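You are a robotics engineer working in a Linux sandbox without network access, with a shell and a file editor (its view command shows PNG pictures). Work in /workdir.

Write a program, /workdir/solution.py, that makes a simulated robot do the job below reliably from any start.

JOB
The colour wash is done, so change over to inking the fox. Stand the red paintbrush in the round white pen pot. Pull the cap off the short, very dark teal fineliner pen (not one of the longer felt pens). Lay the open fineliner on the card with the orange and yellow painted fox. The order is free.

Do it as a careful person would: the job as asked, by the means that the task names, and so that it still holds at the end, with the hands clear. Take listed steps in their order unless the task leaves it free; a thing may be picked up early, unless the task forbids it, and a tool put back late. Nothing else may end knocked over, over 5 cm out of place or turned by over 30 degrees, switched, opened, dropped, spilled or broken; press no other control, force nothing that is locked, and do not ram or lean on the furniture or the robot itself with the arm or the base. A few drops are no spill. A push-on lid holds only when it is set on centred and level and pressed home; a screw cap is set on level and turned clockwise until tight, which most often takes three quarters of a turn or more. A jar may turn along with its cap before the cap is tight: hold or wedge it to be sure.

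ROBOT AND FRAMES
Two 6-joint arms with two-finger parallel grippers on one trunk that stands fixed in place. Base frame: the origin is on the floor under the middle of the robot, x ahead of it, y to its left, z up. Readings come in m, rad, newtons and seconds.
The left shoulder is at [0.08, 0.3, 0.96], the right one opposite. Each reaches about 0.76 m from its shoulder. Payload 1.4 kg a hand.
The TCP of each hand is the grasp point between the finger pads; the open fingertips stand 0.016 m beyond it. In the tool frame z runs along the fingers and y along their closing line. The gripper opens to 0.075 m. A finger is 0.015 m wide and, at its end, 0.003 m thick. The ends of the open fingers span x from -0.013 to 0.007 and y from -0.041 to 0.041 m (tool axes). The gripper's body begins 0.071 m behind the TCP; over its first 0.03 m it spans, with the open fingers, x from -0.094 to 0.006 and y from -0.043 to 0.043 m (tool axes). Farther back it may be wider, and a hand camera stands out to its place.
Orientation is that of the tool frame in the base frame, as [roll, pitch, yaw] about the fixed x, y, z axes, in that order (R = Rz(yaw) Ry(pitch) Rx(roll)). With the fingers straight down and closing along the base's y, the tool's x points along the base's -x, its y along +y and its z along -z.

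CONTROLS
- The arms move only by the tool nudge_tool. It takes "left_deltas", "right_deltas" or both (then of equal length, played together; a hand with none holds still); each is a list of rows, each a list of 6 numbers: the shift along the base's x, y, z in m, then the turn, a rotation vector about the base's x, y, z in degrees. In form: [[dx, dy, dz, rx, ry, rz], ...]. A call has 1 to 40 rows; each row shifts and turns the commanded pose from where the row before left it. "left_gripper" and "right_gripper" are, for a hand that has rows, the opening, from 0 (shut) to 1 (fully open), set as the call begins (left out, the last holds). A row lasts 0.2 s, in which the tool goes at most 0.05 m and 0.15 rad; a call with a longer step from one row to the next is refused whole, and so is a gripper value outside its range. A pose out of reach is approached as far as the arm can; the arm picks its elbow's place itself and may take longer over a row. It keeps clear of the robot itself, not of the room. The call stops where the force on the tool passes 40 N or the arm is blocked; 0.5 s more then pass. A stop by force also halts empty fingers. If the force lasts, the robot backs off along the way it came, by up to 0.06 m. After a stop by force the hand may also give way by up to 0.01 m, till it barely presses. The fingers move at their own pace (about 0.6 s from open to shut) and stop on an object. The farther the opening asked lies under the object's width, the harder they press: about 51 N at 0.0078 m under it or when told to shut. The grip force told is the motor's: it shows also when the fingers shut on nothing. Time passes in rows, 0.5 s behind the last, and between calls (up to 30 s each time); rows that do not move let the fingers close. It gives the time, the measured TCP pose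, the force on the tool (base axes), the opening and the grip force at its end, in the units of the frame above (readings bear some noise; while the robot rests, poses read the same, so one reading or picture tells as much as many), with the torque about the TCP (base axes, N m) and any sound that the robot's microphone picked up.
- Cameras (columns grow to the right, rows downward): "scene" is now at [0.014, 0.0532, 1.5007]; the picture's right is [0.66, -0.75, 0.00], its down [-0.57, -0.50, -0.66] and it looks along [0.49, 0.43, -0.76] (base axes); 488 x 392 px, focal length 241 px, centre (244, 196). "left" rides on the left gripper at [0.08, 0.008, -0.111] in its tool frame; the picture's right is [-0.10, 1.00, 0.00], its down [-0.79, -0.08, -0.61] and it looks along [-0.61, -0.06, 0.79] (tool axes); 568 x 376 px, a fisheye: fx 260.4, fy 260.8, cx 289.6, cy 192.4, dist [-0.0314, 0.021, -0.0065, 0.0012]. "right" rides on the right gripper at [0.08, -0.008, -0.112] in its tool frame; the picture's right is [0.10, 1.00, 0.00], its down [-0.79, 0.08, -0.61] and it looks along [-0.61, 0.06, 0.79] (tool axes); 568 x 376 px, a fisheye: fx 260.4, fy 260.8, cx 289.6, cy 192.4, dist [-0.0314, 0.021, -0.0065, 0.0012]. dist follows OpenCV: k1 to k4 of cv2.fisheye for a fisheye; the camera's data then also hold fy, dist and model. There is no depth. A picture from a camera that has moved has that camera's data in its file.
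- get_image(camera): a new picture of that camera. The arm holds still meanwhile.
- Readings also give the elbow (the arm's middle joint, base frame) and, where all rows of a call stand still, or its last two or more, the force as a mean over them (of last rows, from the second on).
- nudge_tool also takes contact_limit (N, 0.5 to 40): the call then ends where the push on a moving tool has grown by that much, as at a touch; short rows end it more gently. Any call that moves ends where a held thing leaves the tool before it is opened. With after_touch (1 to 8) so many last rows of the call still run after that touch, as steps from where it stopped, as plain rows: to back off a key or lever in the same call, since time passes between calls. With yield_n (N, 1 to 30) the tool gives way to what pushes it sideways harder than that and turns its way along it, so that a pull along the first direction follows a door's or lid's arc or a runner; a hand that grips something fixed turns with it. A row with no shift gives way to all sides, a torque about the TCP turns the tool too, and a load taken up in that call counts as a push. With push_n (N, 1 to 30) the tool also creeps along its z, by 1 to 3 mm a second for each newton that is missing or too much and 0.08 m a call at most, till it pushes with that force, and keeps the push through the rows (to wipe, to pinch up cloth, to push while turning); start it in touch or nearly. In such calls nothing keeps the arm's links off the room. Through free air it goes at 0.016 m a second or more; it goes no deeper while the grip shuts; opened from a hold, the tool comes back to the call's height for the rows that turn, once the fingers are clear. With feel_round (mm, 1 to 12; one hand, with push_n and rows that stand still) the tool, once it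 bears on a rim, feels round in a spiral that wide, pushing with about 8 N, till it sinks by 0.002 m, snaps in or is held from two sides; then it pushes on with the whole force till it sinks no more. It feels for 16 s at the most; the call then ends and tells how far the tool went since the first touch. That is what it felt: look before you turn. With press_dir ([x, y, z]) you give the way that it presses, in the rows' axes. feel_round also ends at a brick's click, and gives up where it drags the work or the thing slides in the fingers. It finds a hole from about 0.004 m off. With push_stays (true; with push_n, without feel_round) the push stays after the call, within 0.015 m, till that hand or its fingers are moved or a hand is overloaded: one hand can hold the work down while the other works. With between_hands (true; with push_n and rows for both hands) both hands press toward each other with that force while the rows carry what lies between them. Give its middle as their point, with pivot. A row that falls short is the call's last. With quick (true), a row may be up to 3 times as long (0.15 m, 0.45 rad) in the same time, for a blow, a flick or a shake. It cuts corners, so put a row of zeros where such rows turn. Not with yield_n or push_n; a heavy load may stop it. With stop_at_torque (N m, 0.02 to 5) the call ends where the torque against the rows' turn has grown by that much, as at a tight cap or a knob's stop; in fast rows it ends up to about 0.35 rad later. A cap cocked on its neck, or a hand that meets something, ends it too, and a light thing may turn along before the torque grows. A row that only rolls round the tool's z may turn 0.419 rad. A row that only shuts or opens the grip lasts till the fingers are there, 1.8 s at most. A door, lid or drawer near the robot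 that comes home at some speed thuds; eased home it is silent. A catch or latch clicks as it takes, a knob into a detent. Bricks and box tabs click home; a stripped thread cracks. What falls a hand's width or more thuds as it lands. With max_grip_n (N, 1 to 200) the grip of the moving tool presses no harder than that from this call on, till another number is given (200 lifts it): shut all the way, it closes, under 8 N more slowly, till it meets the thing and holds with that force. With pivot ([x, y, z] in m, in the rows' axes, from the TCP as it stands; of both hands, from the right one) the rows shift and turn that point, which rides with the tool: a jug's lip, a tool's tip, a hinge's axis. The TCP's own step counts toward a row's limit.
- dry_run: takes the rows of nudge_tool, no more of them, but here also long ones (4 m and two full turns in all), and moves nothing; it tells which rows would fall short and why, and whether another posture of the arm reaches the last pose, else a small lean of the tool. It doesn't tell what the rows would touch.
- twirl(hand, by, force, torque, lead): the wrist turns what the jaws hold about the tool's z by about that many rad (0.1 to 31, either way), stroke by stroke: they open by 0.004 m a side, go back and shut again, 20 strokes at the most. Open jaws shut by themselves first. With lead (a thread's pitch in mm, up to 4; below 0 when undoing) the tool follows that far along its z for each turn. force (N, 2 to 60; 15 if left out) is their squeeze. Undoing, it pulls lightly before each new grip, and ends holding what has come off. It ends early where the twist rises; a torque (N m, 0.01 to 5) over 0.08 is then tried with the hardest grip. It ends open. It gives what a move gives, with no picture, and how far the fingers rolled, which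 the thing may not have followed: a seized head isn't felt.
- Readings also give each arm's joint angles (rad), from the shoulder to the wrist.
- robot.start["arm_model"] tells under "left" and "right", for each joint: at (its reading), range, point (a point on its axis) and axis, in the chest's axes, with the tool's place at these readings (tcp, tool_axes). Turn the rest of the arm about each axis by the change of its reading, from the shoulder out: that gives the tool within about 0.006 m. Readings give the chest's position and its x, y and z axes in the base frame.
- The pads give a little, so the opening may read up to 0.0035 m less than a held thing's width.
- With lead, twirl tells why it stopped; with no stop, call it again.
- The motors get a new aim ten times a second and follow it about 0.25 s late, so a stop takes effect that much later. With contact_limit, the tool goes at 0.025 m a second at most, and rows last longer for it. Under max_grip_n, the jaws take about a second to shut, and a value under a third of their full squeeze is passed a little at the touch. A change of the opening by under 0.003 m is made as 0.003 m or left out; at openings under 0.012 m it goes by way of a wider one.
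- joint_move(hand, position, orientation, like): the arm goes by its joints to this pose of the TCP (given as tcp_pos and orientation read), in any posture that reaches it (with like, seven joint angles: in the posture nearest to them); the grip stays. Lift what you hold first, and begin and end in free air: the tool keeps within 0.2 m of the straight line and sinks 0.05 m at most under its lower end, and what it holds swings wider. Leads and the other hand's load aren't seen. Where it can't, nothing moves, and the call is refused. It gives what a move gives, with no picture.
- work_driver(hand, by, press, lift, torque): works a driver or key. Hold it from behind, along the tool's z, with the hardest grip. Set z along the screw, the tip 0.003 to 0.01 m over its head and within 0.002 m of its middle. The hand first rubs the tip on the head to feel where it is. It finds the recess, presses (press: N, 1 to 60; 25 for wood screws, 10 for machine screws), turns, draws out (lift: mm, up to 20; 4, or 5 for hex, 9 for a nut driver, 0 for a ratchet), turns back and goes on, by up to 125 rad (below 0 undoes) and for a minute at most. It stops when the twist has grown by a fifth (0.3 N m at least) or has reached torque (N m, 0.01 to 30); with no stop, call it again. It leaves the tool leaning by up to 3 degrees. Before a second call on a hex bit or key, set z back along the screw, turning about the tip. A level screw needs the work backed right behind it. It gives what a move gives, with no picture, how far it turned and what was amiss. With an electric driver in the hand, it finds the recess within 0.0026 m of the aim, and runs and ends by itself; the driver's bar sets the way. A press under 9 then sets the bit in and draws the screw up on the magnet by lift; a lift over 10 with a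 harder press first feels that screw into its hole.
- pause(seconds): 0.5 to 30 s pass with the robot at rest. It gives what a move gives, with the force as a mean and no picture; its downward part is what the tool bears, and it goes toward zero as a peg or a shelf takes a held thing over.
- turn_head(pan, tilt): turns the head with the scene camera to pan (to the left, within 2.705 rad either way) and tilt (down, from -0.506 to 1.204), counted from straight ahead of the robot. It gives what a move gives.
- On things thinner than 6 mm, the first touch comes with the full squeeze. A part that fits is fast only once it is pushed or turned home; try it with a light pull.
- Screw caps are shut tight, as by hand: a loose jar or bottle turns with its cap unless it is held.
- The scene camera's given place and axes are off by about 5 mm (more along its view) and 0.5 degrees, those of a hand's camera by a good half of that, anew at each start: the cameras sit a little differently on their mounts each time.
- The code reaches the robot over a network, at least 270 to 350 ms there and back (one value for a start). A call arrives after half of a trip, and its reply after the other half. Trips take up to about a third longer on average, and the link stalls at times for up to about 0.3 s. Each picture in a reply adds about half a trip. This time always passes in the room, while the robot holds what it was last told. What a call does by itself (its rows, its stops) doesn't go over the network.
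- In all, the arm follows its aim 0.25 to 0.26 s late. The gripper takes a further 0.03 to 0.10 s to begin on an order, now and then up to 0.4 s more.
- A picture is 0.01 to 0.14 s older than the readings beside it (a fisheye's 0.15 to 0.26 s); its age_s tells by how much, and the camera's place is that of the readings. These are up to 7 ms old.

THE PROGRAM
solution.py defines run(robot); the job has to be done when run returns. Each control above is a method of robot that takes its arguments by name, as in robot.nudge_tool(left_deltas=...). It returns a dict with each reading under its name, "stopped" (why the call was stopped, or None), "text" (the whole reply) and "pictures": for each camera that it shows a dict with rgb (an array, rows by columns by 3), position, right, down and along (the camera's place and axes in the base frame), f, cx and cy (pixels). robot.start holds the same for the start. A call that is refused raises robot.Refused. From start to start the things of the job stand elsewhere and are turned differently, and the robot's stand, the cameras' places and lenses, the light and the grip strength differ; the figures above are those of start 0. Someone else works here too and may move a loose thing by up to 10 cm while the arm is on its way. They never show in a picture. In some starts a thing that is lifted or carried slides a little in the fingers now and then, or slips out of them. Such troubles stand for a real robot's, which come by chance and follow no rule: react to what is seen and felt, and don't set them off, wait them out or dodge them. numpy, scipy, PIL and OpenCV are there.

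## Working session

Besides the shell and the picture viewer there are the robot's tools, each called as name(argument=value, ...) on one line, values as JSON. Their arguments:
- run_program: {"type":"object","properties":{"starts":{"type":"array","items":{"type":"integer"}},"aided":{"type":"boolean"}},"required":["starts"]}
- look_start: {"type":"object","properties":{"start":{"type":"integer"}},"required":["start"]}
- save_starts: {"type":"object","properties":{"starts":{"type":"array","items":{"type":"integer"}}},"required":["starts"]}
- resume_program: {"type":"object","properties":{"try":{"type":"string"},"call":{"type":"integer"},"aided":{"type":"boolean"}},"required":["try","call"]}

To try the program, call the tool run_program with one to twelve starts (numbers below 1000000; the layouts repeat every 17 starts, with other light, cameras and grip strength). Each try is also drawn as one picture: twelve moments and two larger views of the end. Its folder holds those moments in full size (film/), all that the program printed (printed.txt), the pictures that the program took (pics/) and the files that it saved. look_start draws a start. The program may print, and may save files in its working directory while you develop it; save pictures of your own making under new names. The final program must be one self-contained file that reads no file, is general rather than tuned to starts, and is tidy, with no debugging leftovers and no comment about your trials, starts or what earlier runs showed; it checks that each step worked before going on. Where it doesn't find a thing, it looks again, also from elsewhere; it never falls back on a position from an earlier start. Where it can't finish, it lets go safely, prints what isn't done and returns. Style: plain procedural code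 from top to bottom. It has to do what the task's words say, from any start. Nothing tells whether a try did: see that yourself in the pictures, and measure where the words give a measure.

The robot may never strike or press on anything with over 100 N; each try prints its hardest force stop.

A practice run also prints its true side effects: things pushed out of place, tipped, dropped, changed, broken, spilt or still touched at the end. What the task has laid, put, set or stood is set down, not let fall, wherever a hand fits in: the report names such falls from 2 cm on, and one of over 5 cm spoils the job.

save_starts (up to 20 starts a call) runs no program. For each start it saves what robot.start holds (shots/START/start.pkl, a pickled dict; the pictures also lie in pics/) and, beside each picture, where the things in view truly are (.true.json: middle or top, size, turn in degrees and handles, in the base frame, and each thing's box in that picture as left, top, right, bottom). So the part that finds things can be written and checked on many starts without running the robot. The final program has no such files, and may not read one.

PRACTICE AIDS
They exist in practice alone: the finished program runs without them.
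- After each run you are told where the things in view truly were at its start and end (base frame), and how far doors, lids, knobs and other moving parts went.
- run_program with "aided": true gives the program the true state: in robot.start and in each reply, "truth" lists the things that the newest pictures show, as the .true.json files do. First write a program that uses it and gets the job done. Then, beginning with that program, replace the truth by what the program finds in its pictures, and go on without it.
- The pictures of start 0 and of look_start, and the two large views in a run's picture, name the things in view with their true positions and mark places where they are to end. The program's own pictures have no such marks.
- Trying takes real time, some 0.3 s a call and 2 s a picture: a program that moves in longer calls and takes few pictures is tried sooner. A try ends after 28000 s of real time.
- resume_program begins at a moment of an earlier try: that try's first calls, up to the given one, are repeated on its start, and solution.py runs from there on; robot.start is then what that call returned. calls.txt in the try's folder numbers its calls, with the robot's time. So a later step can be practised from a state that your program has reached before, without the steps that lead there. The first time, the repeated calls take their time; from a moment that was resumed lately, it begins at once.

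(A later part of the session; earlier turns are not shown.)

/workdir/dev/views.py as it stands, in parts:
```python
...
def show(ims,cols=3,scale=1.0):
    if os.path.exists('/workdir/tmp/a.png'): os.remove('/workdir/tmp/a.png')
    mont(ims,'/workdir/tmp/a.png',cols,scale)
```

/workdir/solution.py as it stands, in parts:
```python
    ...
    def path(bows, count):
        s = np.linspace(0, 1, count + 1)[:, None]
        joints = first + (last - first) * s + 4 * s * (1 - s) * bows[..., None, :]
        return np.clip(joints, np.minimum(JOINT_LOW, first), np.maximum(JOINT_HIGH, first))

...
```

run_program(starts=[3408,3409,3410,3411,3412,3413,3414,3416,5100,5101,5115,5102])

```text
start 3408: the program ran to its end; ended at 253 s after 115 calls; force stops 0; side effects: none; picture: runs/033_start3408/film.png
truly, at the start (base frame, m): red paintbrush middle [0.308, -0.17, 0.764], turned -90.0 degrees; pen pot middle [0.41, -0.022, 0.809], turned 8.0 degrees; fineliner middle [0.404, 0.12, 0.765], turned -90.0 degrees; painted fox card middle [0.68, 0.02, 0.76], turned -92.0 degrees; pencil middle [0.49, 0.33, 0.764], turned -87.0 degrees; fineliner cap middle [0.355, 0.121, 0.765], turned -90.0 degrees; blank card middle [0.585, -0.3, 0.76], turned -93.0 degrees; pencil sketch card middle [0.59, 0.378, 0.76], turned -86.0 degrees; clear ruler middle [0.612, 0.205, 0.761], turned -60.0 degrees; scarlet pen cap middle [0.646, 0.287, 0.764], turned -157.0 degrees; dark red pen cap middle [0.635, 0.212, 0.764], turned -146.0 degrees; salmon pen cap middle [0.677, 0.243, 0.764], turned -145.0 degrees; scarlet felt pen middle [0.673, 0.223, 0.764], turned -157.0 degrees; orange paint pan middle [0.715, -0.292, 0.766], turned -90.0 degrees; yellow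 paint pan middle [0.715, -0.33, 0.766], turned -50.0 degrees; dark red felt pen middle [0.673, 0.154, 0.764], turned -146.0 degrees
truly, at the end (base frame, m): red paintbrush middle [0.426, -0.011, 0.84], turned -20.0 degrees; pen pot middle [0.41, -0.022, 0.809], turned 8.0 degrees; fineliner middle [0.669, 0.014, 0.765], turned -62.0 degrees; painted fox card middle [0.68, 0.02, 0.76], turned -92.0 degrees; pencil middle [0.49, 0.33, 0.764], turned -87.0 degrees
truly, parts that move: spray button slides from 0 (shut) to 5 (open) mm: -0 at the start, -0 to -0 on the way, -0 at the end
Done: pulling the cap off the fineliner.
Done: setting the cap down on the desk.
Done: laying the open fineliner on the fox card.
Done: standing the paintbrush in the pen pot.

start 3409: the program ran to its end; ended at 268 s after 127 calls; force stops 0; side effects: none; picture: runs/033_start3409/film.png
truly, at the start (base frame, m): red paintbrush middle [0.479, -0.185, 0.764], turned -45.0 degrees; pen pot middle [0.424, -0.049, 0.809], turned 17.0 degrees; fineliner middle [0.342, 0.088, 0.765], turned -45.0 degrees; painted fox card middle [0.608, 0.212, 0.76], turned -47.0 degrees; clear ruler middle [0.429, 0.295, 0.761], turned -15.0 degrees; dark red pen cap middle [0.44, 0.316, 0.764], turned -101.0 degrees; scarlet pen cap middle [0.395, 0.377, 0.764], turned -112.0 degrees; salmon pen cap middle [0.448, 0.367, 0.764], turned -100.0 degrees; scarlet felt pen middle [0.46, 0.351, 0.764], turned -112.0 degrees; dark red felt pen middle [0.509, 0.302, 0.764], turned -101.0 degrees; salmon felt pen middle [0.517, 0.355, 0.764], turned -100.0 degrees; pencil middle [0.255, 0.297, 0.764], turned -42.0 degrees; pencil sketch card middle [0.291, 0.402, 0.76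], turned -41.0 degrees; orange felt pen middle [0.571, 0.323, 0.764], turned 73.0 degrees; plum felt pen middle [0.547, 0.452, 0.766], turned 173.0 degrees; violet felt pen middle [0.557, 0.451, 0.766], turned 173.0 degrees
truly, at the end (base frame, m): red paintbrush middle [0.444, -0.049, 0.841], turned 9.0 degrees; pen pot middle [0.424, -0.049, 0.809], turned 17.0 degrees; fineliner middle [0.604, 0.215, 0.765], turned 173.0 degrees; painted fox card middle [0.607, 0.213, 0.76], turned -47.0 degrees; fan rotor middle [0.313, 0.603, 0.875], turned to 0.0 degrees (shut 0.0, open 360.0); pencil sketch card middle [0.291, 0.402, 0.76], turned -41.0 degrees; card drying fan middle [0.329, 0.618, 0.846], turned -45.0 degrees; pencil middle [0.255, 0.297, 0.764], turned -42.0 degrees; clear ruler middle [0.429, 0.295, 0.761], turned -15.0 degrees; scarlet felt pen middle [0.46, 0.351, 0.764], turned -112.0 degrees; desk lamp middle [0.364, 0.789, 0.988], turned -33.0 degrees
truly, parts that move: fan switch slides from 0 (shut) to 12 (open) mm: 0 at the start, 0 to 0 on the way, 0 at the end; fan rotor turns from 0 (shut) to 360 (open) degrees: 0 at the start, 0 to 0 on the way, 0 at the end; spray button slides from 0 (shut) to 5 (open) mm: -0 at the start, -0 to -0 on the way, -0 at the end
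Done: pulling the cap off the fineliner.
Done: setting the cap down on the desk.
Done: laying the open fineliner on the fox card.
Done: standing the paintbrush in the pen pot.

start 3410: the program ran to its end; ended at 274 s after 125 calls; force stops 0; side effects: none; picture: runs/033_start3410/film.png
truly, at the start (base frame, m): red paintbrush middle [0.308, -0.17, 0.764], turned -90.0 degrees; pen pot middle [0.41, -0.039, 0.809], turned -16.0 degrees; fineliner middle [0.404, 0.12, 0.765], turned -90.0 degrees; painted fox card middle [0.68, 0.02, 0.76], turned -92.0 degrees; pencil middle [0.49, 0.33, 0.764], turned -87.0 degrees; fineliner cap middle [0.355, 0.121, 0.765], turned -90.0 degrees; blank card middle [0.585, -0.3, 0.76], turned -93.0 degrees; pencil sketch card middle [0.59, 0.378, 0.76], turned -86.0 degrees; clear ruler middle [0.612, 0.205, 0.761], turned -60.0 degrees; scarlet pen cap middle [0.646, 0.287, 0.764], turned -157.0 degrees; dark red pen cap middle [0.635, 0.212, 0.764], turned -146.0 degrees; salmon pen cap middle [0.677, 0.243, 0.764], turned -145.0 degrees; scarlet felt pen middle [0.673, 0.223, 0.764], turned -157.0 degrees; orange paint pan middle [0.715, -0.292, 0.766], turned -90.0 degrees; yellow paint pan middle [0.715, -0.33, 0.766], turned -50.0 degrees; dark red felt pen middle [0.673, 0.154, 0.764], turned -146.0 degrees
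truly, at the end (base frame, m): red paintbrush middle [0.424, -0.026, 0.84], turned -78.0 degrees; pen pot middle [0.41, -0.039, 0.809], turned -16.0 degrees; fineliner middle [0.664, 0.024, 0.765], turned -61.0 degrees; painted fox card middle [0.68, 0.02, 0.76], turned -92.0 degrees; pencil middle [0.49, 0.33, 0.764], turned -87.0 degrees
truly, parts that move: spray button slides from 0 (shut) to 5 (open) mm: -0 at the start, -0 to -0 on the way, -0 at the end
Done: pulling the cap off the fineliner.
Done: setting the cap down on the desk.
Done: laying the open fineliner on the fox card.
Done: standing the paintbrush in the pen pot.

start 3411: the program ran to its end; ended at 265 s after 120 calls; force stops 0; side effects: none; picture: runs/033_start3411/film.png
truly, at the start (base frame, m): red paintbrush middle [0.258, -0.27, 0.764], turned -90.0 degrees; pen pot middle [0.336, -0.108, 0.809], turned -128.0 degrees; fineliner middle [0.354, 0.02, 0.765], turned -90.0 degrees; painted fox card middle [0.63, -0.08, 0.76], turned -92.0 degrees; pencil middle [0.44, 0.23, 0.764], turned -87.0 degrees; pencil sketch card middle [0.54, 0.278, 0.76], turned -86.0 degrees; blank card middle [0.535, -0.4, 0.76], turned -93.0 degrees; scarlet pen cap middle [0.596, 0.187, 0.764], turned -157.0 degrees; clear ruler middle [0.562, 0.105, 0.761], turned -60.0 degrees; dark red pen cap middle [0.585, 0.112, 0.764], turned -146.0 degrees; salmon pen cap middle [0.627, 0.143, 0.764], turned -145.0 degrees; orange paint pan middle [0.665, -0.392, 0.766], turned -90.0 degrees; fan switch middle [0.684, 0.387, 0.788], slid to 0.0 (shut 0.0, open 0.012); fan rotor middle [0.698, 0.405, 0.875], turned to 0.0 degrees (shut 0.0, open 360.0); scarlet felt pen middle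 [0.623, 0.123, 0.764], turned -157.0 degrees; fineliner cap middle [0.305, 0.021, 0.765], turned -90.0 degrees
truly, at the end (base frame, m): red paintbrush middle [0.35, -0.094, 0.841], turned 63.0 degrees; pen pot middle [0.336, -0.108, 0.809], turned -128.0 degrees; fineliner middle [0.638, -0.076, 0.766], turned -71.0 degrees; painted fox card middle [0.633, -0.078, 0.76], turned -92.0 degrees; pencil middle [0.44, 0.23, 0.764], turned -87.0 degrees; blank card middle [0.535, -0.4, 0.76], turned -93.0 degrees
truly, parts that move: fan switch slides from 0 (shut) to 12 (open) mm: 0 at the start, 0 to 0 on the way, 0 at the end; fan rotor turns from 0 (shut) to 360 (open) degrees: 0 at the start, 0 to 0 on the way, 0 at the end; spray button slides from 0 (shut) to 5 (open) mm: -0 at the start, -0 to -0 on the way, -0 at the end
Done: pulling the cap off the fineliner.
Done: setting the cap down on the desk.
Done: laying the open fineliner on the fox card.
Done: standing the paintbrush in the pen pot.

start 3412: the program ran to its end; ended at 274 s after 126 calls; force stops 0; side effects: none; picture: runs/033_start3412/film.png
truly, at the start (base frame, m): red paintbrush middle [0.358, -0.12, 0.764], turned -90.0 degrees; pen pot middle [0.488, 0.029, 0.809], turned 113.0 degrees; fineliner middle [0.454, 0.17, 0.765], turned -90.0 degrees; painted fox card middle [0.73, 0.07, 0.76], turned -92.0 degrees; fineliner cap middle [0.405, 0.171, 0.765], turned -90.0 degrees; pencil middle [0.54, 0.38, 0.764], turned -87.0 degrees; blank card middle [0.635, -0.25, 0.76], turned -93.0 degrees; clear ruler middle [0.662, 0.255, 0.761], turned -60.0 degrees; pencil sketch card middle [0.64, 0.428, 0.76], turned -86.0 degrees; dark red pen cap middle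 [0.685, 0.262, 0.764], turned -146.0 degrees; scarlet pen cap middle [0.696, 0.337, 0.764], turned -157.0 degrees; salmon pen cap middle [0.727, 0.293, 0.764], turned -145.0 degrees; scarlet felt pen middle [0.723, 0.273, 0.764], turned -157.0 degrees; paper ball middle [0.58, -0.58, 0.775], turned -70.0 degrees; dark red felt pen middle [0.723, 0.204, 0.764], turned -146.0 degrees; yellow paint pan middle [0.765, -0.28, 0.766], turned -50.0 degrees
truly, at the end (base frame, m): red paintbrush middle [0.499, 0.045, 0.84], turned -140.0 degrees; pen pot middle [0.488, 0.029, 0.809], turned 113.0 degrees; fineliner middle [0.713, 0.064, 0.766], turned -54.0 degrees; painted fox card middle [0.73, 0.07, 0.76], turned -92.0 degrees
truly, parts that move: spray button slides from 0 (shut) to 5 (open) mm: -0 at the start, -0 to -0 on the way, -0 at the end
Done: pulling the cap off the fineliner.
Done: setting the cap down on the desk.
Done: laying the open fineliner on the fox card.
Done: standing the paintbrush in the pen pot.

start 3413: the program ran to its end; ended at 256 s after 120 calls; force stops 0; side effects: none; picture: runs/033_start3413/film.png
truly, at the start (base frame, m): red paintbrush middle [0.358, -0.07, 0.764], turned -90.0 degrees; pen pot middle [0.502, 0.132, 0.809], turned 42.0 degrees; fineliner middle [0.454, 0.22, 0.765], turned -90.0 degrees; painted fox card middle [0.73, 0.12, 0.76], turned -92.0 degrees; fineliner cap middle [0.405, 0.221, 0.765], turned -90.0 degrees; pencil middle [0.54, 0.43, 0.764], turned -87.0 degrees; blank card middle [0.635, -0.2, 0.76], turned -93.0 degrees; clear ruler middle [0.662, 0.305, 0.761], turned -60.0 degrees; paper ball middle [0.58, -0.53, 0.775], turned -70.0 degrees; dark red pen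 cap middle [0.685, 0.312, 0.764], turned -146.0 degrees; pencil sketch card middle [0.64, 0.478, 0.76], turned -86.0 degrees; scarlet pen cap middle [0.696, 0.387, 0.764], turned -157.0 degrees; scarlet felt pen middle [0.723, 0.323, 0.764], turned -157.0 degrees; dark red felt pen middle [0.723, 0.254, 0.764], turned -146.0 degrees; red paint pan middle [0.765, -0.268, 0.766], turned -10.0 degrees; yellow paint pan middle [0.765, -0.23, 0.766], turned -50.0 degrees
truly, at the end (base frame, m): red paintbrush middle [0.519, 0.14, 0.841], turned -21.0 degrees; pen pot middle [0.502, 0.132, 0.809], turned 42.0 degrees; fineliner middle [0.72, 0.111, 0.766], turned -53.0 degrees; painted fox card middle [0.73, 0.12, 0.76], turned -92.0 degrees
truly, parts that move: spray button slides from 0 (shut) to 5 (open) mm: -0 at the start, -0 to -0 on the way, -0 at the end
Done: pulling the cap off the fineliner.
Done: setting the cap down on the desk.
Done: laying the open fineliner on the fox card.
Done: standing the paintbrush in the pen pot.

start 3414: the program ran to its end; ended at 255 s after 119 calls; force stops 0; side effects: none; picture: runs/033_start3414/film.png
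truly, at the start (base frame, m): red paintbrush middle [0.479, -0.185, 0.764], turned -45.0 degrees; pen pot middle [0.404, -0.077, 0.809], turned -35.0 degrees; fineliner middle [0.342, 0.088, 0.765], turned -45.0 degrees; painted fox card middle [0.608, 0.212, 0.76], turned -47.0 degrees; clear ruler middle [0.429, 0.295, 0.761], turned -15.0 degrees; dark red pen cap middle [0.44, 0.316, 0.764], turned -101.0 degrees; scarlet pen cap middle [0.395, 0.377, 0.764], turned -112.0 degrees; salmon pen cap middle [0.448, 0.367, 0.764], turned -100.0 degrees; scarlet felt pen middle [0.46, 0.351, 0.764], turned -112.0 degrees; dark red felt pen middle [0.509, 0.302, 0.764], turned -101.0 degrees; salmon felt pen middle [0.517, 0.355, 0.764], turned -100.0 degrees; pencil middle [0.255, 0.297, 0.764], turned -42.0 degrees; pencil sketch card middle [0.291, 0.402, 0.76], turned -41.0 degrees; orange felt pen middle [0.571, 0.323, 0.764], turned 73.0 degrees; plum felt pen middle [0.547, 0.452, 0.766], turned 173.0 degrees; violet felt pen middle [0.557, 0.451, 0.766], turned 173.0 degrees
truly, at the end (base frame, m): red paintbrush middle [0.416, -0.062, 0.84], turned 19.0 degrees; pen pot middle [0.404, -0.077, 0.809], turned -35.0 degrees; fineliner middle [0.603, 0.212, 0.765], turned -75.0 degrees; painted fox card middle [0.608, 0.212, 0.76], turned -47.0 degrees; fan rotor middle [0.313, 0.603, 0.875], turned to 0.0 degrees (shut 0.0, open 360.0); pencil sketch card middle [0.291, 0.402, 0.76], turned -41.0 degrees; card drying fan middle [0.329, 0.618, 0.846], turned -45.0 degrees; pencil middle [0.255, 0.297, 0.764], turned -42.0 degrees; clear ruler middle [0.429, 0.295, 0.761], turned -15.0 degrees; scarlet felt pen middle [0.46, 0.351, 0.764], turned -112.0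 degrees; desk lamp middle [0.364, 0.789, 0.988], turned -33.0 degrees
truly, parts that move: fan switch slides from 0 (shut) to 12 (open) mm: 0 at the start, 0 to 0 on the way, 0 at the end; fan rotor turns from 0 (shut) to 360 (open) degrees: 0 at the start, 0 to 0 on the way, 0 at the end; spray button slides from 0 (shut) to 5 (open) mm: -0 at the start, -0 to -0 on the way, -0 at the end
Done: pulling the cap off the fineliner.
Done: setting the cap down on the desk.
Done: laying the open fineliner on the fox card.
Done: standing the paintbrush in the pen pot.

start 3416: the program ran to its end; ended at 255 s after 122 calls; force stops 0; side effects: none; picture: runs/033_start3416/film.png
truly, at the start (base frame, m): red paintbrush middle [0.373, -0.009, 0.764], turned -45.0 degrees; pen pot middle [0.277, 0.185, 0.809], turned 165.0 degrees; fineliner middle [0.236, 0.264, 0.765], turned -45.0 degrees; painted fox card middle [0.502, 0.389, 0.76], turned -47.0 degrees; dark red felt pen middle [0.403, 0.479, 0.764], turned -101.0 degrees; clear ruler middle [0.323, 0.472, 0.761], turned -15.0 degrees; dark red pen cap middle [0.334, 0.493, 0.764], turned -101.0 degrees; orange felt pen middle [0.465, 0.499, 0.764], turned 73.0 degrees; fineliner cap middle [0.2, 0.23, 0.765], turned -45.0 degrees; orange pen cap middle [0.532, 0.479, 0.764], turned 73.0 degrees; scarlet felt pen middle [0.354, 0.527, 0.764], turned -112.0 degrees; salmon felt pen middle [0.411, 0.531, 0.764], turned -100.0 degrees; salmon pen cap middle [0.342, 0.544, 0.764], turned -100.0 degrees; water glass middle [0.657, 0.39, 0.817], turned -45.0 degrees; eraser middle [0.569, 0.507, 0.765], turned -7.0 degrees; scarlet pen cap middle [0.289, 0.554, 0.764], turned -112.0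 degrees
truly, at the end (base frame, m): red paintbrush middle [0.284, 0.204, 0.841], turned 82.0 degrees; pen pot middle [0.277, 0.185, 0.809], turned 165.0 degrees; fineliner middle [0.499, 0.393, 0.765], turned 172.0 degrees; painted fox card middle [0.502, 0.389, 0.76], turned -47.0 degrees; pencil middle [0.148, 0.474, 0.764], turned -42.0 degrees; pencil sketch card middle [0.185, 0.578, 0.76], turned -41.0 degrees; scarlet pen cap middle [0.289, 0.554, 0.764], turned -112.0 degrees; clear ruler middle [0.323, 0.472, 0.761], turned -15.0 degrees; dark red pen cap middle [0.334, 0.493, 0.764], turned -101.0 degrees; salmon pen cap middle [0.342, 0.544, 0.764], turned -100.0 degrees; scarlet felt pen middle [0.354, 0.527, 0.764], turned -112.0 degrees; dark red felt pen middle [0.403, 0.479, 0.764], turned -101.0 degrees; salmon felt pen middle [0.411, 0.531, 0.764], turned -100.0 degrees; orange felt pen middle [0.465, 0.499, 0.764], turned 73.0 degrees; card drying fan middle [0.223, 0.795, 0.846], turned -45.0 degrees; plum felt pen middle [0.441, 0.629, 0.766], turned 173.0 degrees
truly, parts that move: fan rotor turns from 0 (shut) to 360 (open) degrees: 0 at the start, 0 to 0 on the way, 0 at the end; fan switch slides from 0 (shut) to 12 (open) mm: 0 at the start, 0 to 0 on the way, 0 at the end; spray button slides from 0 (shut) to 5 (open) mm: -0 at the start, -0 to -0 on the way, -0 at the end
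Done: pulling the cap off the fineliner.
Done: setting the cap down on the desk.
Done: laying the open fineliner on the fox card.
Done: standing the paintbrush in the pen pot.

start 5100: the program ran to its end; ended at 267 s after 122 calls; force stops 0; side effects: none; picture: runs/033_start5100/film.png
truly, at the start (base frame, m): red paintbrush middle [0.479, 0.097, 0.764], turned -45.0 degrees; pen pot middle [0.425, 0.274, 0.809], turned -20.0 degrees; fineliner middle [0.342, 0.37, 0.765], turned -45.0 degrees; painted fox card middle [0.608, 0.495, 0.76], turned -47.0 degrees; fineliner cap middle [0.306, 0.336, 0.765], turned -45.0 degrees; clear ruler middle [0.429, 0.578, 0.761], turned -15.0 degrees; dark red pen cap middle [0.44, 0.599, 0.764], turned -101.0 degrees; dark red felt pen middle [0.509, 0.585, 0.764], turned -101.0 degrees; pencil middle [0.255, 0.58, 0.764], turned -42.0 degrees; scarlet felt pen middle [0.46, 0.634, 0.764], turned -112.0 degrees; orange felt pen middle [0.571, 0.605, 0.764], turned 73.0 degrees; salmon pen cap middle [0.448, 0.65, 0.764], turned -100.0 degrees; salmon felt pen middle [0.517, 0.637, 0.764], turned -100.0 degrees; scarlet pen cap middle [0.395, 0.66, 0.764], turned -112.0 degrees; orange pen cap middle [0.638, 0.585, 0.764], turned 73.0 degrees; blank card middle [0.767, 0.202, 0.76], turned -48.0 degrees
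truly, at the end (base frame, m): red paintbrush middle [0.439, 0.287, 0.84], turned -122.0 degrees; pen pot middle [0.425, 0.274, 0.809], turned -20.0 degrees; fineliner middle [0.61, 0.493, 0.765], turned -36.0 degrees; painted fox card middle [0.607, 0.496, 0.76], turned -47.0 degrees; pencil middle [0.255, 0.58, 0.764], turned -42.0 degrees; pencil sketch card middle [0.291, 0.684, 0.76], turned -41.0 degrees; clear ruler middle [0.429, 0.578, 0.761], turned -15.0 degrees; scarlet pen cap middle [0.395, 0.66, 0.764], turned -112.0 degrees; dark red pen cap middle [0.44, 0.599, 0.764], turned -101.0 degrees; salmon pen cap middle [0.448, 0.65, 0.764], turned -100.0 degrees; scarlet felt pen middle [0.46, 0.634, 0.764], turned -112.0 degrees; dark red felt pen middle [0.509, 0.585, 0.764], turned -101.0 degrees
truly, parts that move: spray button slides from 0 (shut) to 5 (open) mm: -0 at the start, -0 to -0 on the way, -0 at the end
Done: pulling the cap off the fineliner.
Done: setting the cap down on the desk.
Done: laying the open fineliner on the fox card.
Done: standing the paintbrush in the pen pot.

start 5101: the program ran to its end; ended at 269 s after 126 calls; force stops 0; side effects: none; picture: runs/033_start5101/film.png
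truly, at the start (base frame, m): red paintbrush middle [0.55, -0.185, 0.764], turned -45.0 degrees; pen pot middle [0.486, -0.103, 0.809], turned 130.0 degrees; fineliner middle [0.413, 0.088, 0.765], turned -45.0 degrees; painted fox card middle [0.679, 0.212, 0.76], turned -47.0 degrees; pencil middle [0.325, 0.297, 0.764], turned -42.0 degrees; scarlet pen cap middle [0.466, 0.377, 0.764], turned -112.0 degrees; clear ruler middle [0.5, 0.295, 0.761], turned -15.0 degrees; dark red pen cap middle [0.511, 0.316, 0.764], turned -101.0 degrees; pencil sketch card middle [0.362, 0.402, 0.76], turned -41.0 degrees; salmon pen cap middle [0.519, 0.367, 0.764], turned -100.0 degrees; scarlet felt pen middle [0.531, 0.351, 0.764], turned -112.0 degrees; dark red felt pen middle [0.579, 0.302, 0.764], turned -101.0 degrees; salmon felt pen middle [0.588, 0.355, 0.764], turned -100.0 degrees; orange felt pen middle [0.642, 0.323, 0.764], turned 73.0 degrees; fineliner cap middle [0.377, 0.054, 0.765], turned -45.0 degrees; plum felt pen middle [0.617, 0.452, 0.766], turned 173.0 degrees
truly, at the end (base frame, m): red paintbrush middle [0.492, -0.085, 0.84], turned -36.0 degrees; pen pot middle [0.487, -0.103, 0.809], turned 130.0 degrees; fineliner middle [0.684, 0.212, 0.766], turned -87.0 degrees; painted fox card middle [0.677, 0.212, 0.76], turned -47.0 degrees; fan rotor middle [0.384, 0.603, 0.875], turned to 0.0 degrees (shut 0.0, open 360.0); pencil sketch card middle [0.362, 0.402, 0.76], turned -41.0 degrees; pencil middle [0.325, 0.297, 0.764], turned -42.0 degrees; card drying fan middle [0.399, 0.618, 0.846], turned -45.0 degrees; clear ruler middle [0.5, 0.295, 0.761], turned -15.0 degrees
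truly, parts that move: fan rotor turns from 0 (shut) to 360 (open) degrees: 0 at the start, 0 to 0 on the way, 0 at the end; fan switch slides from 0 (shut) to 12 (open) mm: 0 at the start, 0 to 0 on the way, 0 at the end; spray button slides from 0 (shut) to 5 (open) mm: -0 at the start, -0 to -0 on the way, -0 at the end
Done: pulling the cap off the fineliner.
Done: setting the cap down on the desk.
Done: laying the open fineliner on the fox card.
Done: standing the paintbrush in the pen pot.

start 5115: the program ran to its end; ended at 273 s after 131 calls; force stops 0; side effects: none; picture: runs/033_start5115/film.png
truly, at the start (base frame, m): red paintbrush middle [0.479, -0.185, 0.764], turned -45.0 degrees; pen pot middle [0.404, -0.084, 0.809], turned 42.0 degrees; fineliner middle [0.342, 0.088, 0.765], turned -45.0 degrees; painted fox card middle [0.608, 0.212, 0.76], turned -47.0 degrees; clear ruler middle [0.429, 0.295, 0.761], turned -15.0 degrees; dark red pen cap middle [0.44, 0.316, 0.764], turned -101.0 degrees; scarlet pen cap middle [0.395, 0.377, 0.764], turned -112.0 degrees; salmon pen cap middle [0.448, 0.367, 0.764], turned -100.0 degrees; scarlet felt pen middle [0.46, 0.351, 0.764], turned -112.0 degrees; dark red felt pen middle [0.509, 0.302, 0.764], turned -101.0 degrees; salmon felt pen middle [0.517, 0.355, 0.764], turned -100.0 degrees; pencil middle [0.255, 0.297, 0.764], turned -42.0 degrees; pencil sketch card middle [0.291, 0.402, 0.76], turned -41.0 degrees; orange felt pen middle [0.571, 0.323, 0.764], turned 73.0 degrees; plum felt pen middle [0.547, 0.452, 0.766], turned 173.0 degrees; violet felt pen middle [0.557, 0.451, 0.766], turned 173.0 degrees
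truly, at the end (base frame, m): red paintbrush middle [0.423, -0.079, 0.84], turned -150.0 degrees; pen pot middle [0.404, -0.084, 0.809], turned 42.0 degrees; fineliner middle [0.605, 0.216, 0.765], turned 173.0 degrees; painted fox card middle [0.606, 0.214, 0.76], turned -47.0 degrees; fan rotor middle [0.313, 0.603, 0.875], turned to 0.0 degrees (shut 0.0, open 360.0); pencil sketch card middle [0.291, 0.402, 0.76], turned -41.0 degrees; card drying fan middle [0.329, 0.618, 0.846], turned -45.0 degrees; pencil middle [0.255, 0.297, 0.764], turned -42.0 degrees; clear ruler middle [0.429, 0.295, 0.761], turned -15.0 degrees; scarlet felt pen middle [0.46, 0.351, 0.764], turned -112.0 degrees; desk lamp middle [0.364, 0.789, 0.988], turned -33.0 degrees
truly, parts that move: fan switch slides from 0 (shut) to 12 (open) mm: 0 at the start, 0 to 0 on the way, 0 at the end; fan rotor turns from 0 (shut) to 360 (open) degrees: 0 at the start, 0 to 0 on the way, 0 at the end; spray button slides from 0 (shut) to 5 (open) mm: -0 at the start, -0 to -0 on the way, -0 at the end
Done: pulling the cap off the fineliner.
Done: setting the cap down on the desk.
Done: laying the open fineliner on the fox card.
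Done: standing the paintbrush in the pen pot.

start 5102: the program ran to its end; ended at 256 s after 115 calls; force stops 0; side effects: none; picture: runs/033_start5102/film.png
truly, at the start (base frame, m): red paintbrush middle [0.308, -0.17, 0.764], turned -90.0 degrees; pen pot middle [0.473, -0.134, 0.809], turned 105.0 degrees; fineliner middle [0.404, 0.12, 0.765], turned -90.0 degrees; painted fox card middle [0.68, 0.02, 0.76], turned -92.0 degrees; pencil middle [0.49, 0.33, 0.764], turned -87.0 degrees; fineliner cap middle [0.355, 0.121, 0.765], turned -90.0 degrees; blank card middle [0.585, -0.3, 0.76], turned -93.0 degrees; pencil sketch card middle [0.59, 0.378, 0.76], turned -86.0 degrees; clear ruler middle [0.612, 0.205, 0.761], turned -60.0 degrees; scarlet pen cap middle [0.646, 0.287, 0.764], turned -157.0 degrees; dark red pen cap middle [0.635, 0.212, 0.764], turned -146.0 degrees; salmon pen cap middle [0.677, 0.243, 0.764], turned -145.0 degrees; scarlet felt pen middle [0.673, 0.223, 0.764], turned -157.0 degrees; orange paint pan middle [0.715, -0.292, 0.766], turned -90.0 degrees; yellow paint pan middle [0.715, -0.33, 0.766], turned -50.0 degrees; dark red felt pen middle [0.673, 0.154, 0.764], turned -146.0 degrees
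truly, at the end (base frame, m): red paintbrush middle [0.523, -0.072, 0.841], turned 55.0 degrees; pen pot middle [0.505, -0.077, 0.809], turned 105.0 degrees; fineliner middle [0.664, 0.022, 0.765], turned -64.0 degrees; painted fox card middle [0.68, 0.021, 0.76], turned -92.0 degrees; pencil middle [0.49, 0.33, 0.764], turned -87.0 degrees
truly, parts that move: spray button slides from 0 (shut) to 5 (open) mm: -0 at the start, -0 to -0 on the way, -0 at the end
Done: pulling the cap off the fineliner.
Done: setting the cap down on the desk.
Done: laying the open fineliner on the fox card.
Done: standing the paintbrush in the pen pot.
```

```bash
cd /workdir; cmp solution.py dev/cand033.py && echo same; ls runs/033_start3408; ls runs/033_start3408/pics | grep png | tr '\n' ' '; echo; cat runs/033_start3408/calls.txt | cut -c1-110 | sed -n 55,120p; cat runs/033_*/printed.txt | sort | uniq -c
```

```text
same
calls.txt
film
film.png
pics
printed.txt
solution.py
000_left.png 000_right.png 000_scene.png 005_left.png 009_right.png 010_scene.png 011_scene.png 012_scene.png 015_left.png 018_scene.png 021_left.png 022_scene.png 024_left.png 027_left.png 036_left.png 038_left.png 042_left.png 043_right.png 045_left.png 046_right.png 054_left.png 057_right.png 058_scene.png 060_right.png 071_scene.png 074_left.png 075_scene.png 077_left.png 087_scene.png 090_left.png 093_scene.png 094_scene.png 096_right.png 099_scene.png 101_right.png 102_scene.png 104_right.png 106_right.png 117_right.png 119_left.png 120_scene.png 121_left.png 123_scene.png 124_left.png 126_scene.png 127_left.png 137_scene.png 139_left.png 142_scene.png 
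55 105.7 s get_image
56 114.5 s nudge_tool
57 114.8 s get_image
58 115.6 s get_image
59 118.0 s nudge_tool
60 118.4 s get_image
61 120.7 s nudge_tool
62 122.3 s nudge_tool
63 124.2 s nudge_tool
64 125.8 s nudge_tool
65 127.8 s nudge_tool
66 130.5 s nudge_tool
67 136.7 s nudge_tool
68 137.0 s get_image
69 145.1 s nudge_tool
70 145.4 s get_image
71 153.3 s nudge_tool
72 153.7 s get_image
73 154.4 s get_image
74 159.5 s nudge_tool
75 159.9 s get_image
76 165.3 s nudge_tool
77 165.6 s get_image
78 171.0 s nudge_tool
79 171.4 s get_image
80 172.3 s get_image
81 174.6 s nudge_tool
82 175.0 s get_image
83 177.7 s nudge_tool
84 178.0 s get_image
85 179.6 s nudge_tool
86 181.5 s nudge_tool
87 182.7 s nudge_tool
88 184.1 s nudge_tool
89 186.0 s nudge_tool
90 187.6 s nudge_tool
91 190.4 s nudge_tool
92 196.0 s nudge_tool
93 196.4 s get_image
94 202.4 s nudge_tool
95 202.8 s get_image
96 203.5 s get_image
97 204.0 s get_image
98 206.8 s nudge_tool
99 207.1 s get_image
100 207.6 s get_image
101 211.1 s nudge_tool
102 211.4 s get_image
103 212.0 s get_image
104 218.0 s nudge_tool
105 220.8 s nudge_tool
106 222.7 s nudge_tool
107 224.5 s nudge_tool
108 226.6 s nudge_tool
109 228.6 s nudge_tool
110 235.7 s nudge_tool
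111 236.0 s get_image
112 243.9 s nudge_tool
113 244.2 s get_image
114 251.9 s nudge_tool
115 252.3 s get_image
     12 Done: laying the open fineliner on the fox card.
     12 Done: pulling the cap off the fineliner.
     12 Done: setting the cap down on the desk.
     12 Done: standing the paintbrush in the pen pot.
```

```bash
cd /workdir/dev; cat > t32.py <<'E'
import sys,glob,json,re,os
import numpy as np, cv2
sys.path.insert(0,'/workdir')
import solution as S
run=sys.argv[1]
tiles=[]
for d in sorted(glob.glob(f'/workdir/runs/{run}_start*')):
    pics=sorted(glob.glob(d+'/pics/*.png'))
    names=[os.path.basename(p)[4:-4] for p in pics]
    # the close look at the pen: hand picture followed by two scene pictures in a row (late in the run)
    idx=[i for i in range(12,len(names)-2) if names[i]!='scene' and names[i-1]=='scene' and names[i+1]=='scene' and names[i+2]=='scene']
    last=[i for i in range(len(names)) if names[i]!='scene'][-1]
    a=cv2.imread(pics[idx[0]]); b=cv2.imread(pics[last])
    hsv=cv2.cvtColor(a,cv2.COLOR_BGR2HSV)
    m=((hsv[...,0]>8)&(hsv[...,0]<25)&(hsv[...,1]>110)&(hsv[...,2]>120)).astype(np.float32)
    white=((hsv[...,1]<50)&(hsv[...,2]>130)).astype(np.float32)
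    sc=cv2.GaussianBlur(m,(0,0),12)*cv2.GaussianBlur(white,(0,0),20)
    sc[:, :200]=0; sc[:,380:]=0; sc[260:]=0; sc[:60]=0
    r,c=np.unravel_index(sc.argmax(),sc.shape)
    ta=cv2.resize(a[r-55:r+55,c-60:c+60],(262,240),interpolation=cv2.INTER_CUBIC)
    tb=cv2.resize(b[0:280,170:410],(206,240),interpolation=cv2.INTER_AREA)
    t=np.hstack([ta,tb]); cv2.putText(t,d.split('start')[1],(4,16),0,0.55,(0,255,255),2)
    tiles.append(t)
while len(tiles)%3: tiles.append(0*tiles[0])
cv2.imwrite('/workdir/tmp/a.png',np.vstack([np.hstack(tiles[i:i+3]) for i in range(0,len(tiles),3)]))
E
python3 t32.py 033
```

```text
(no output)
```

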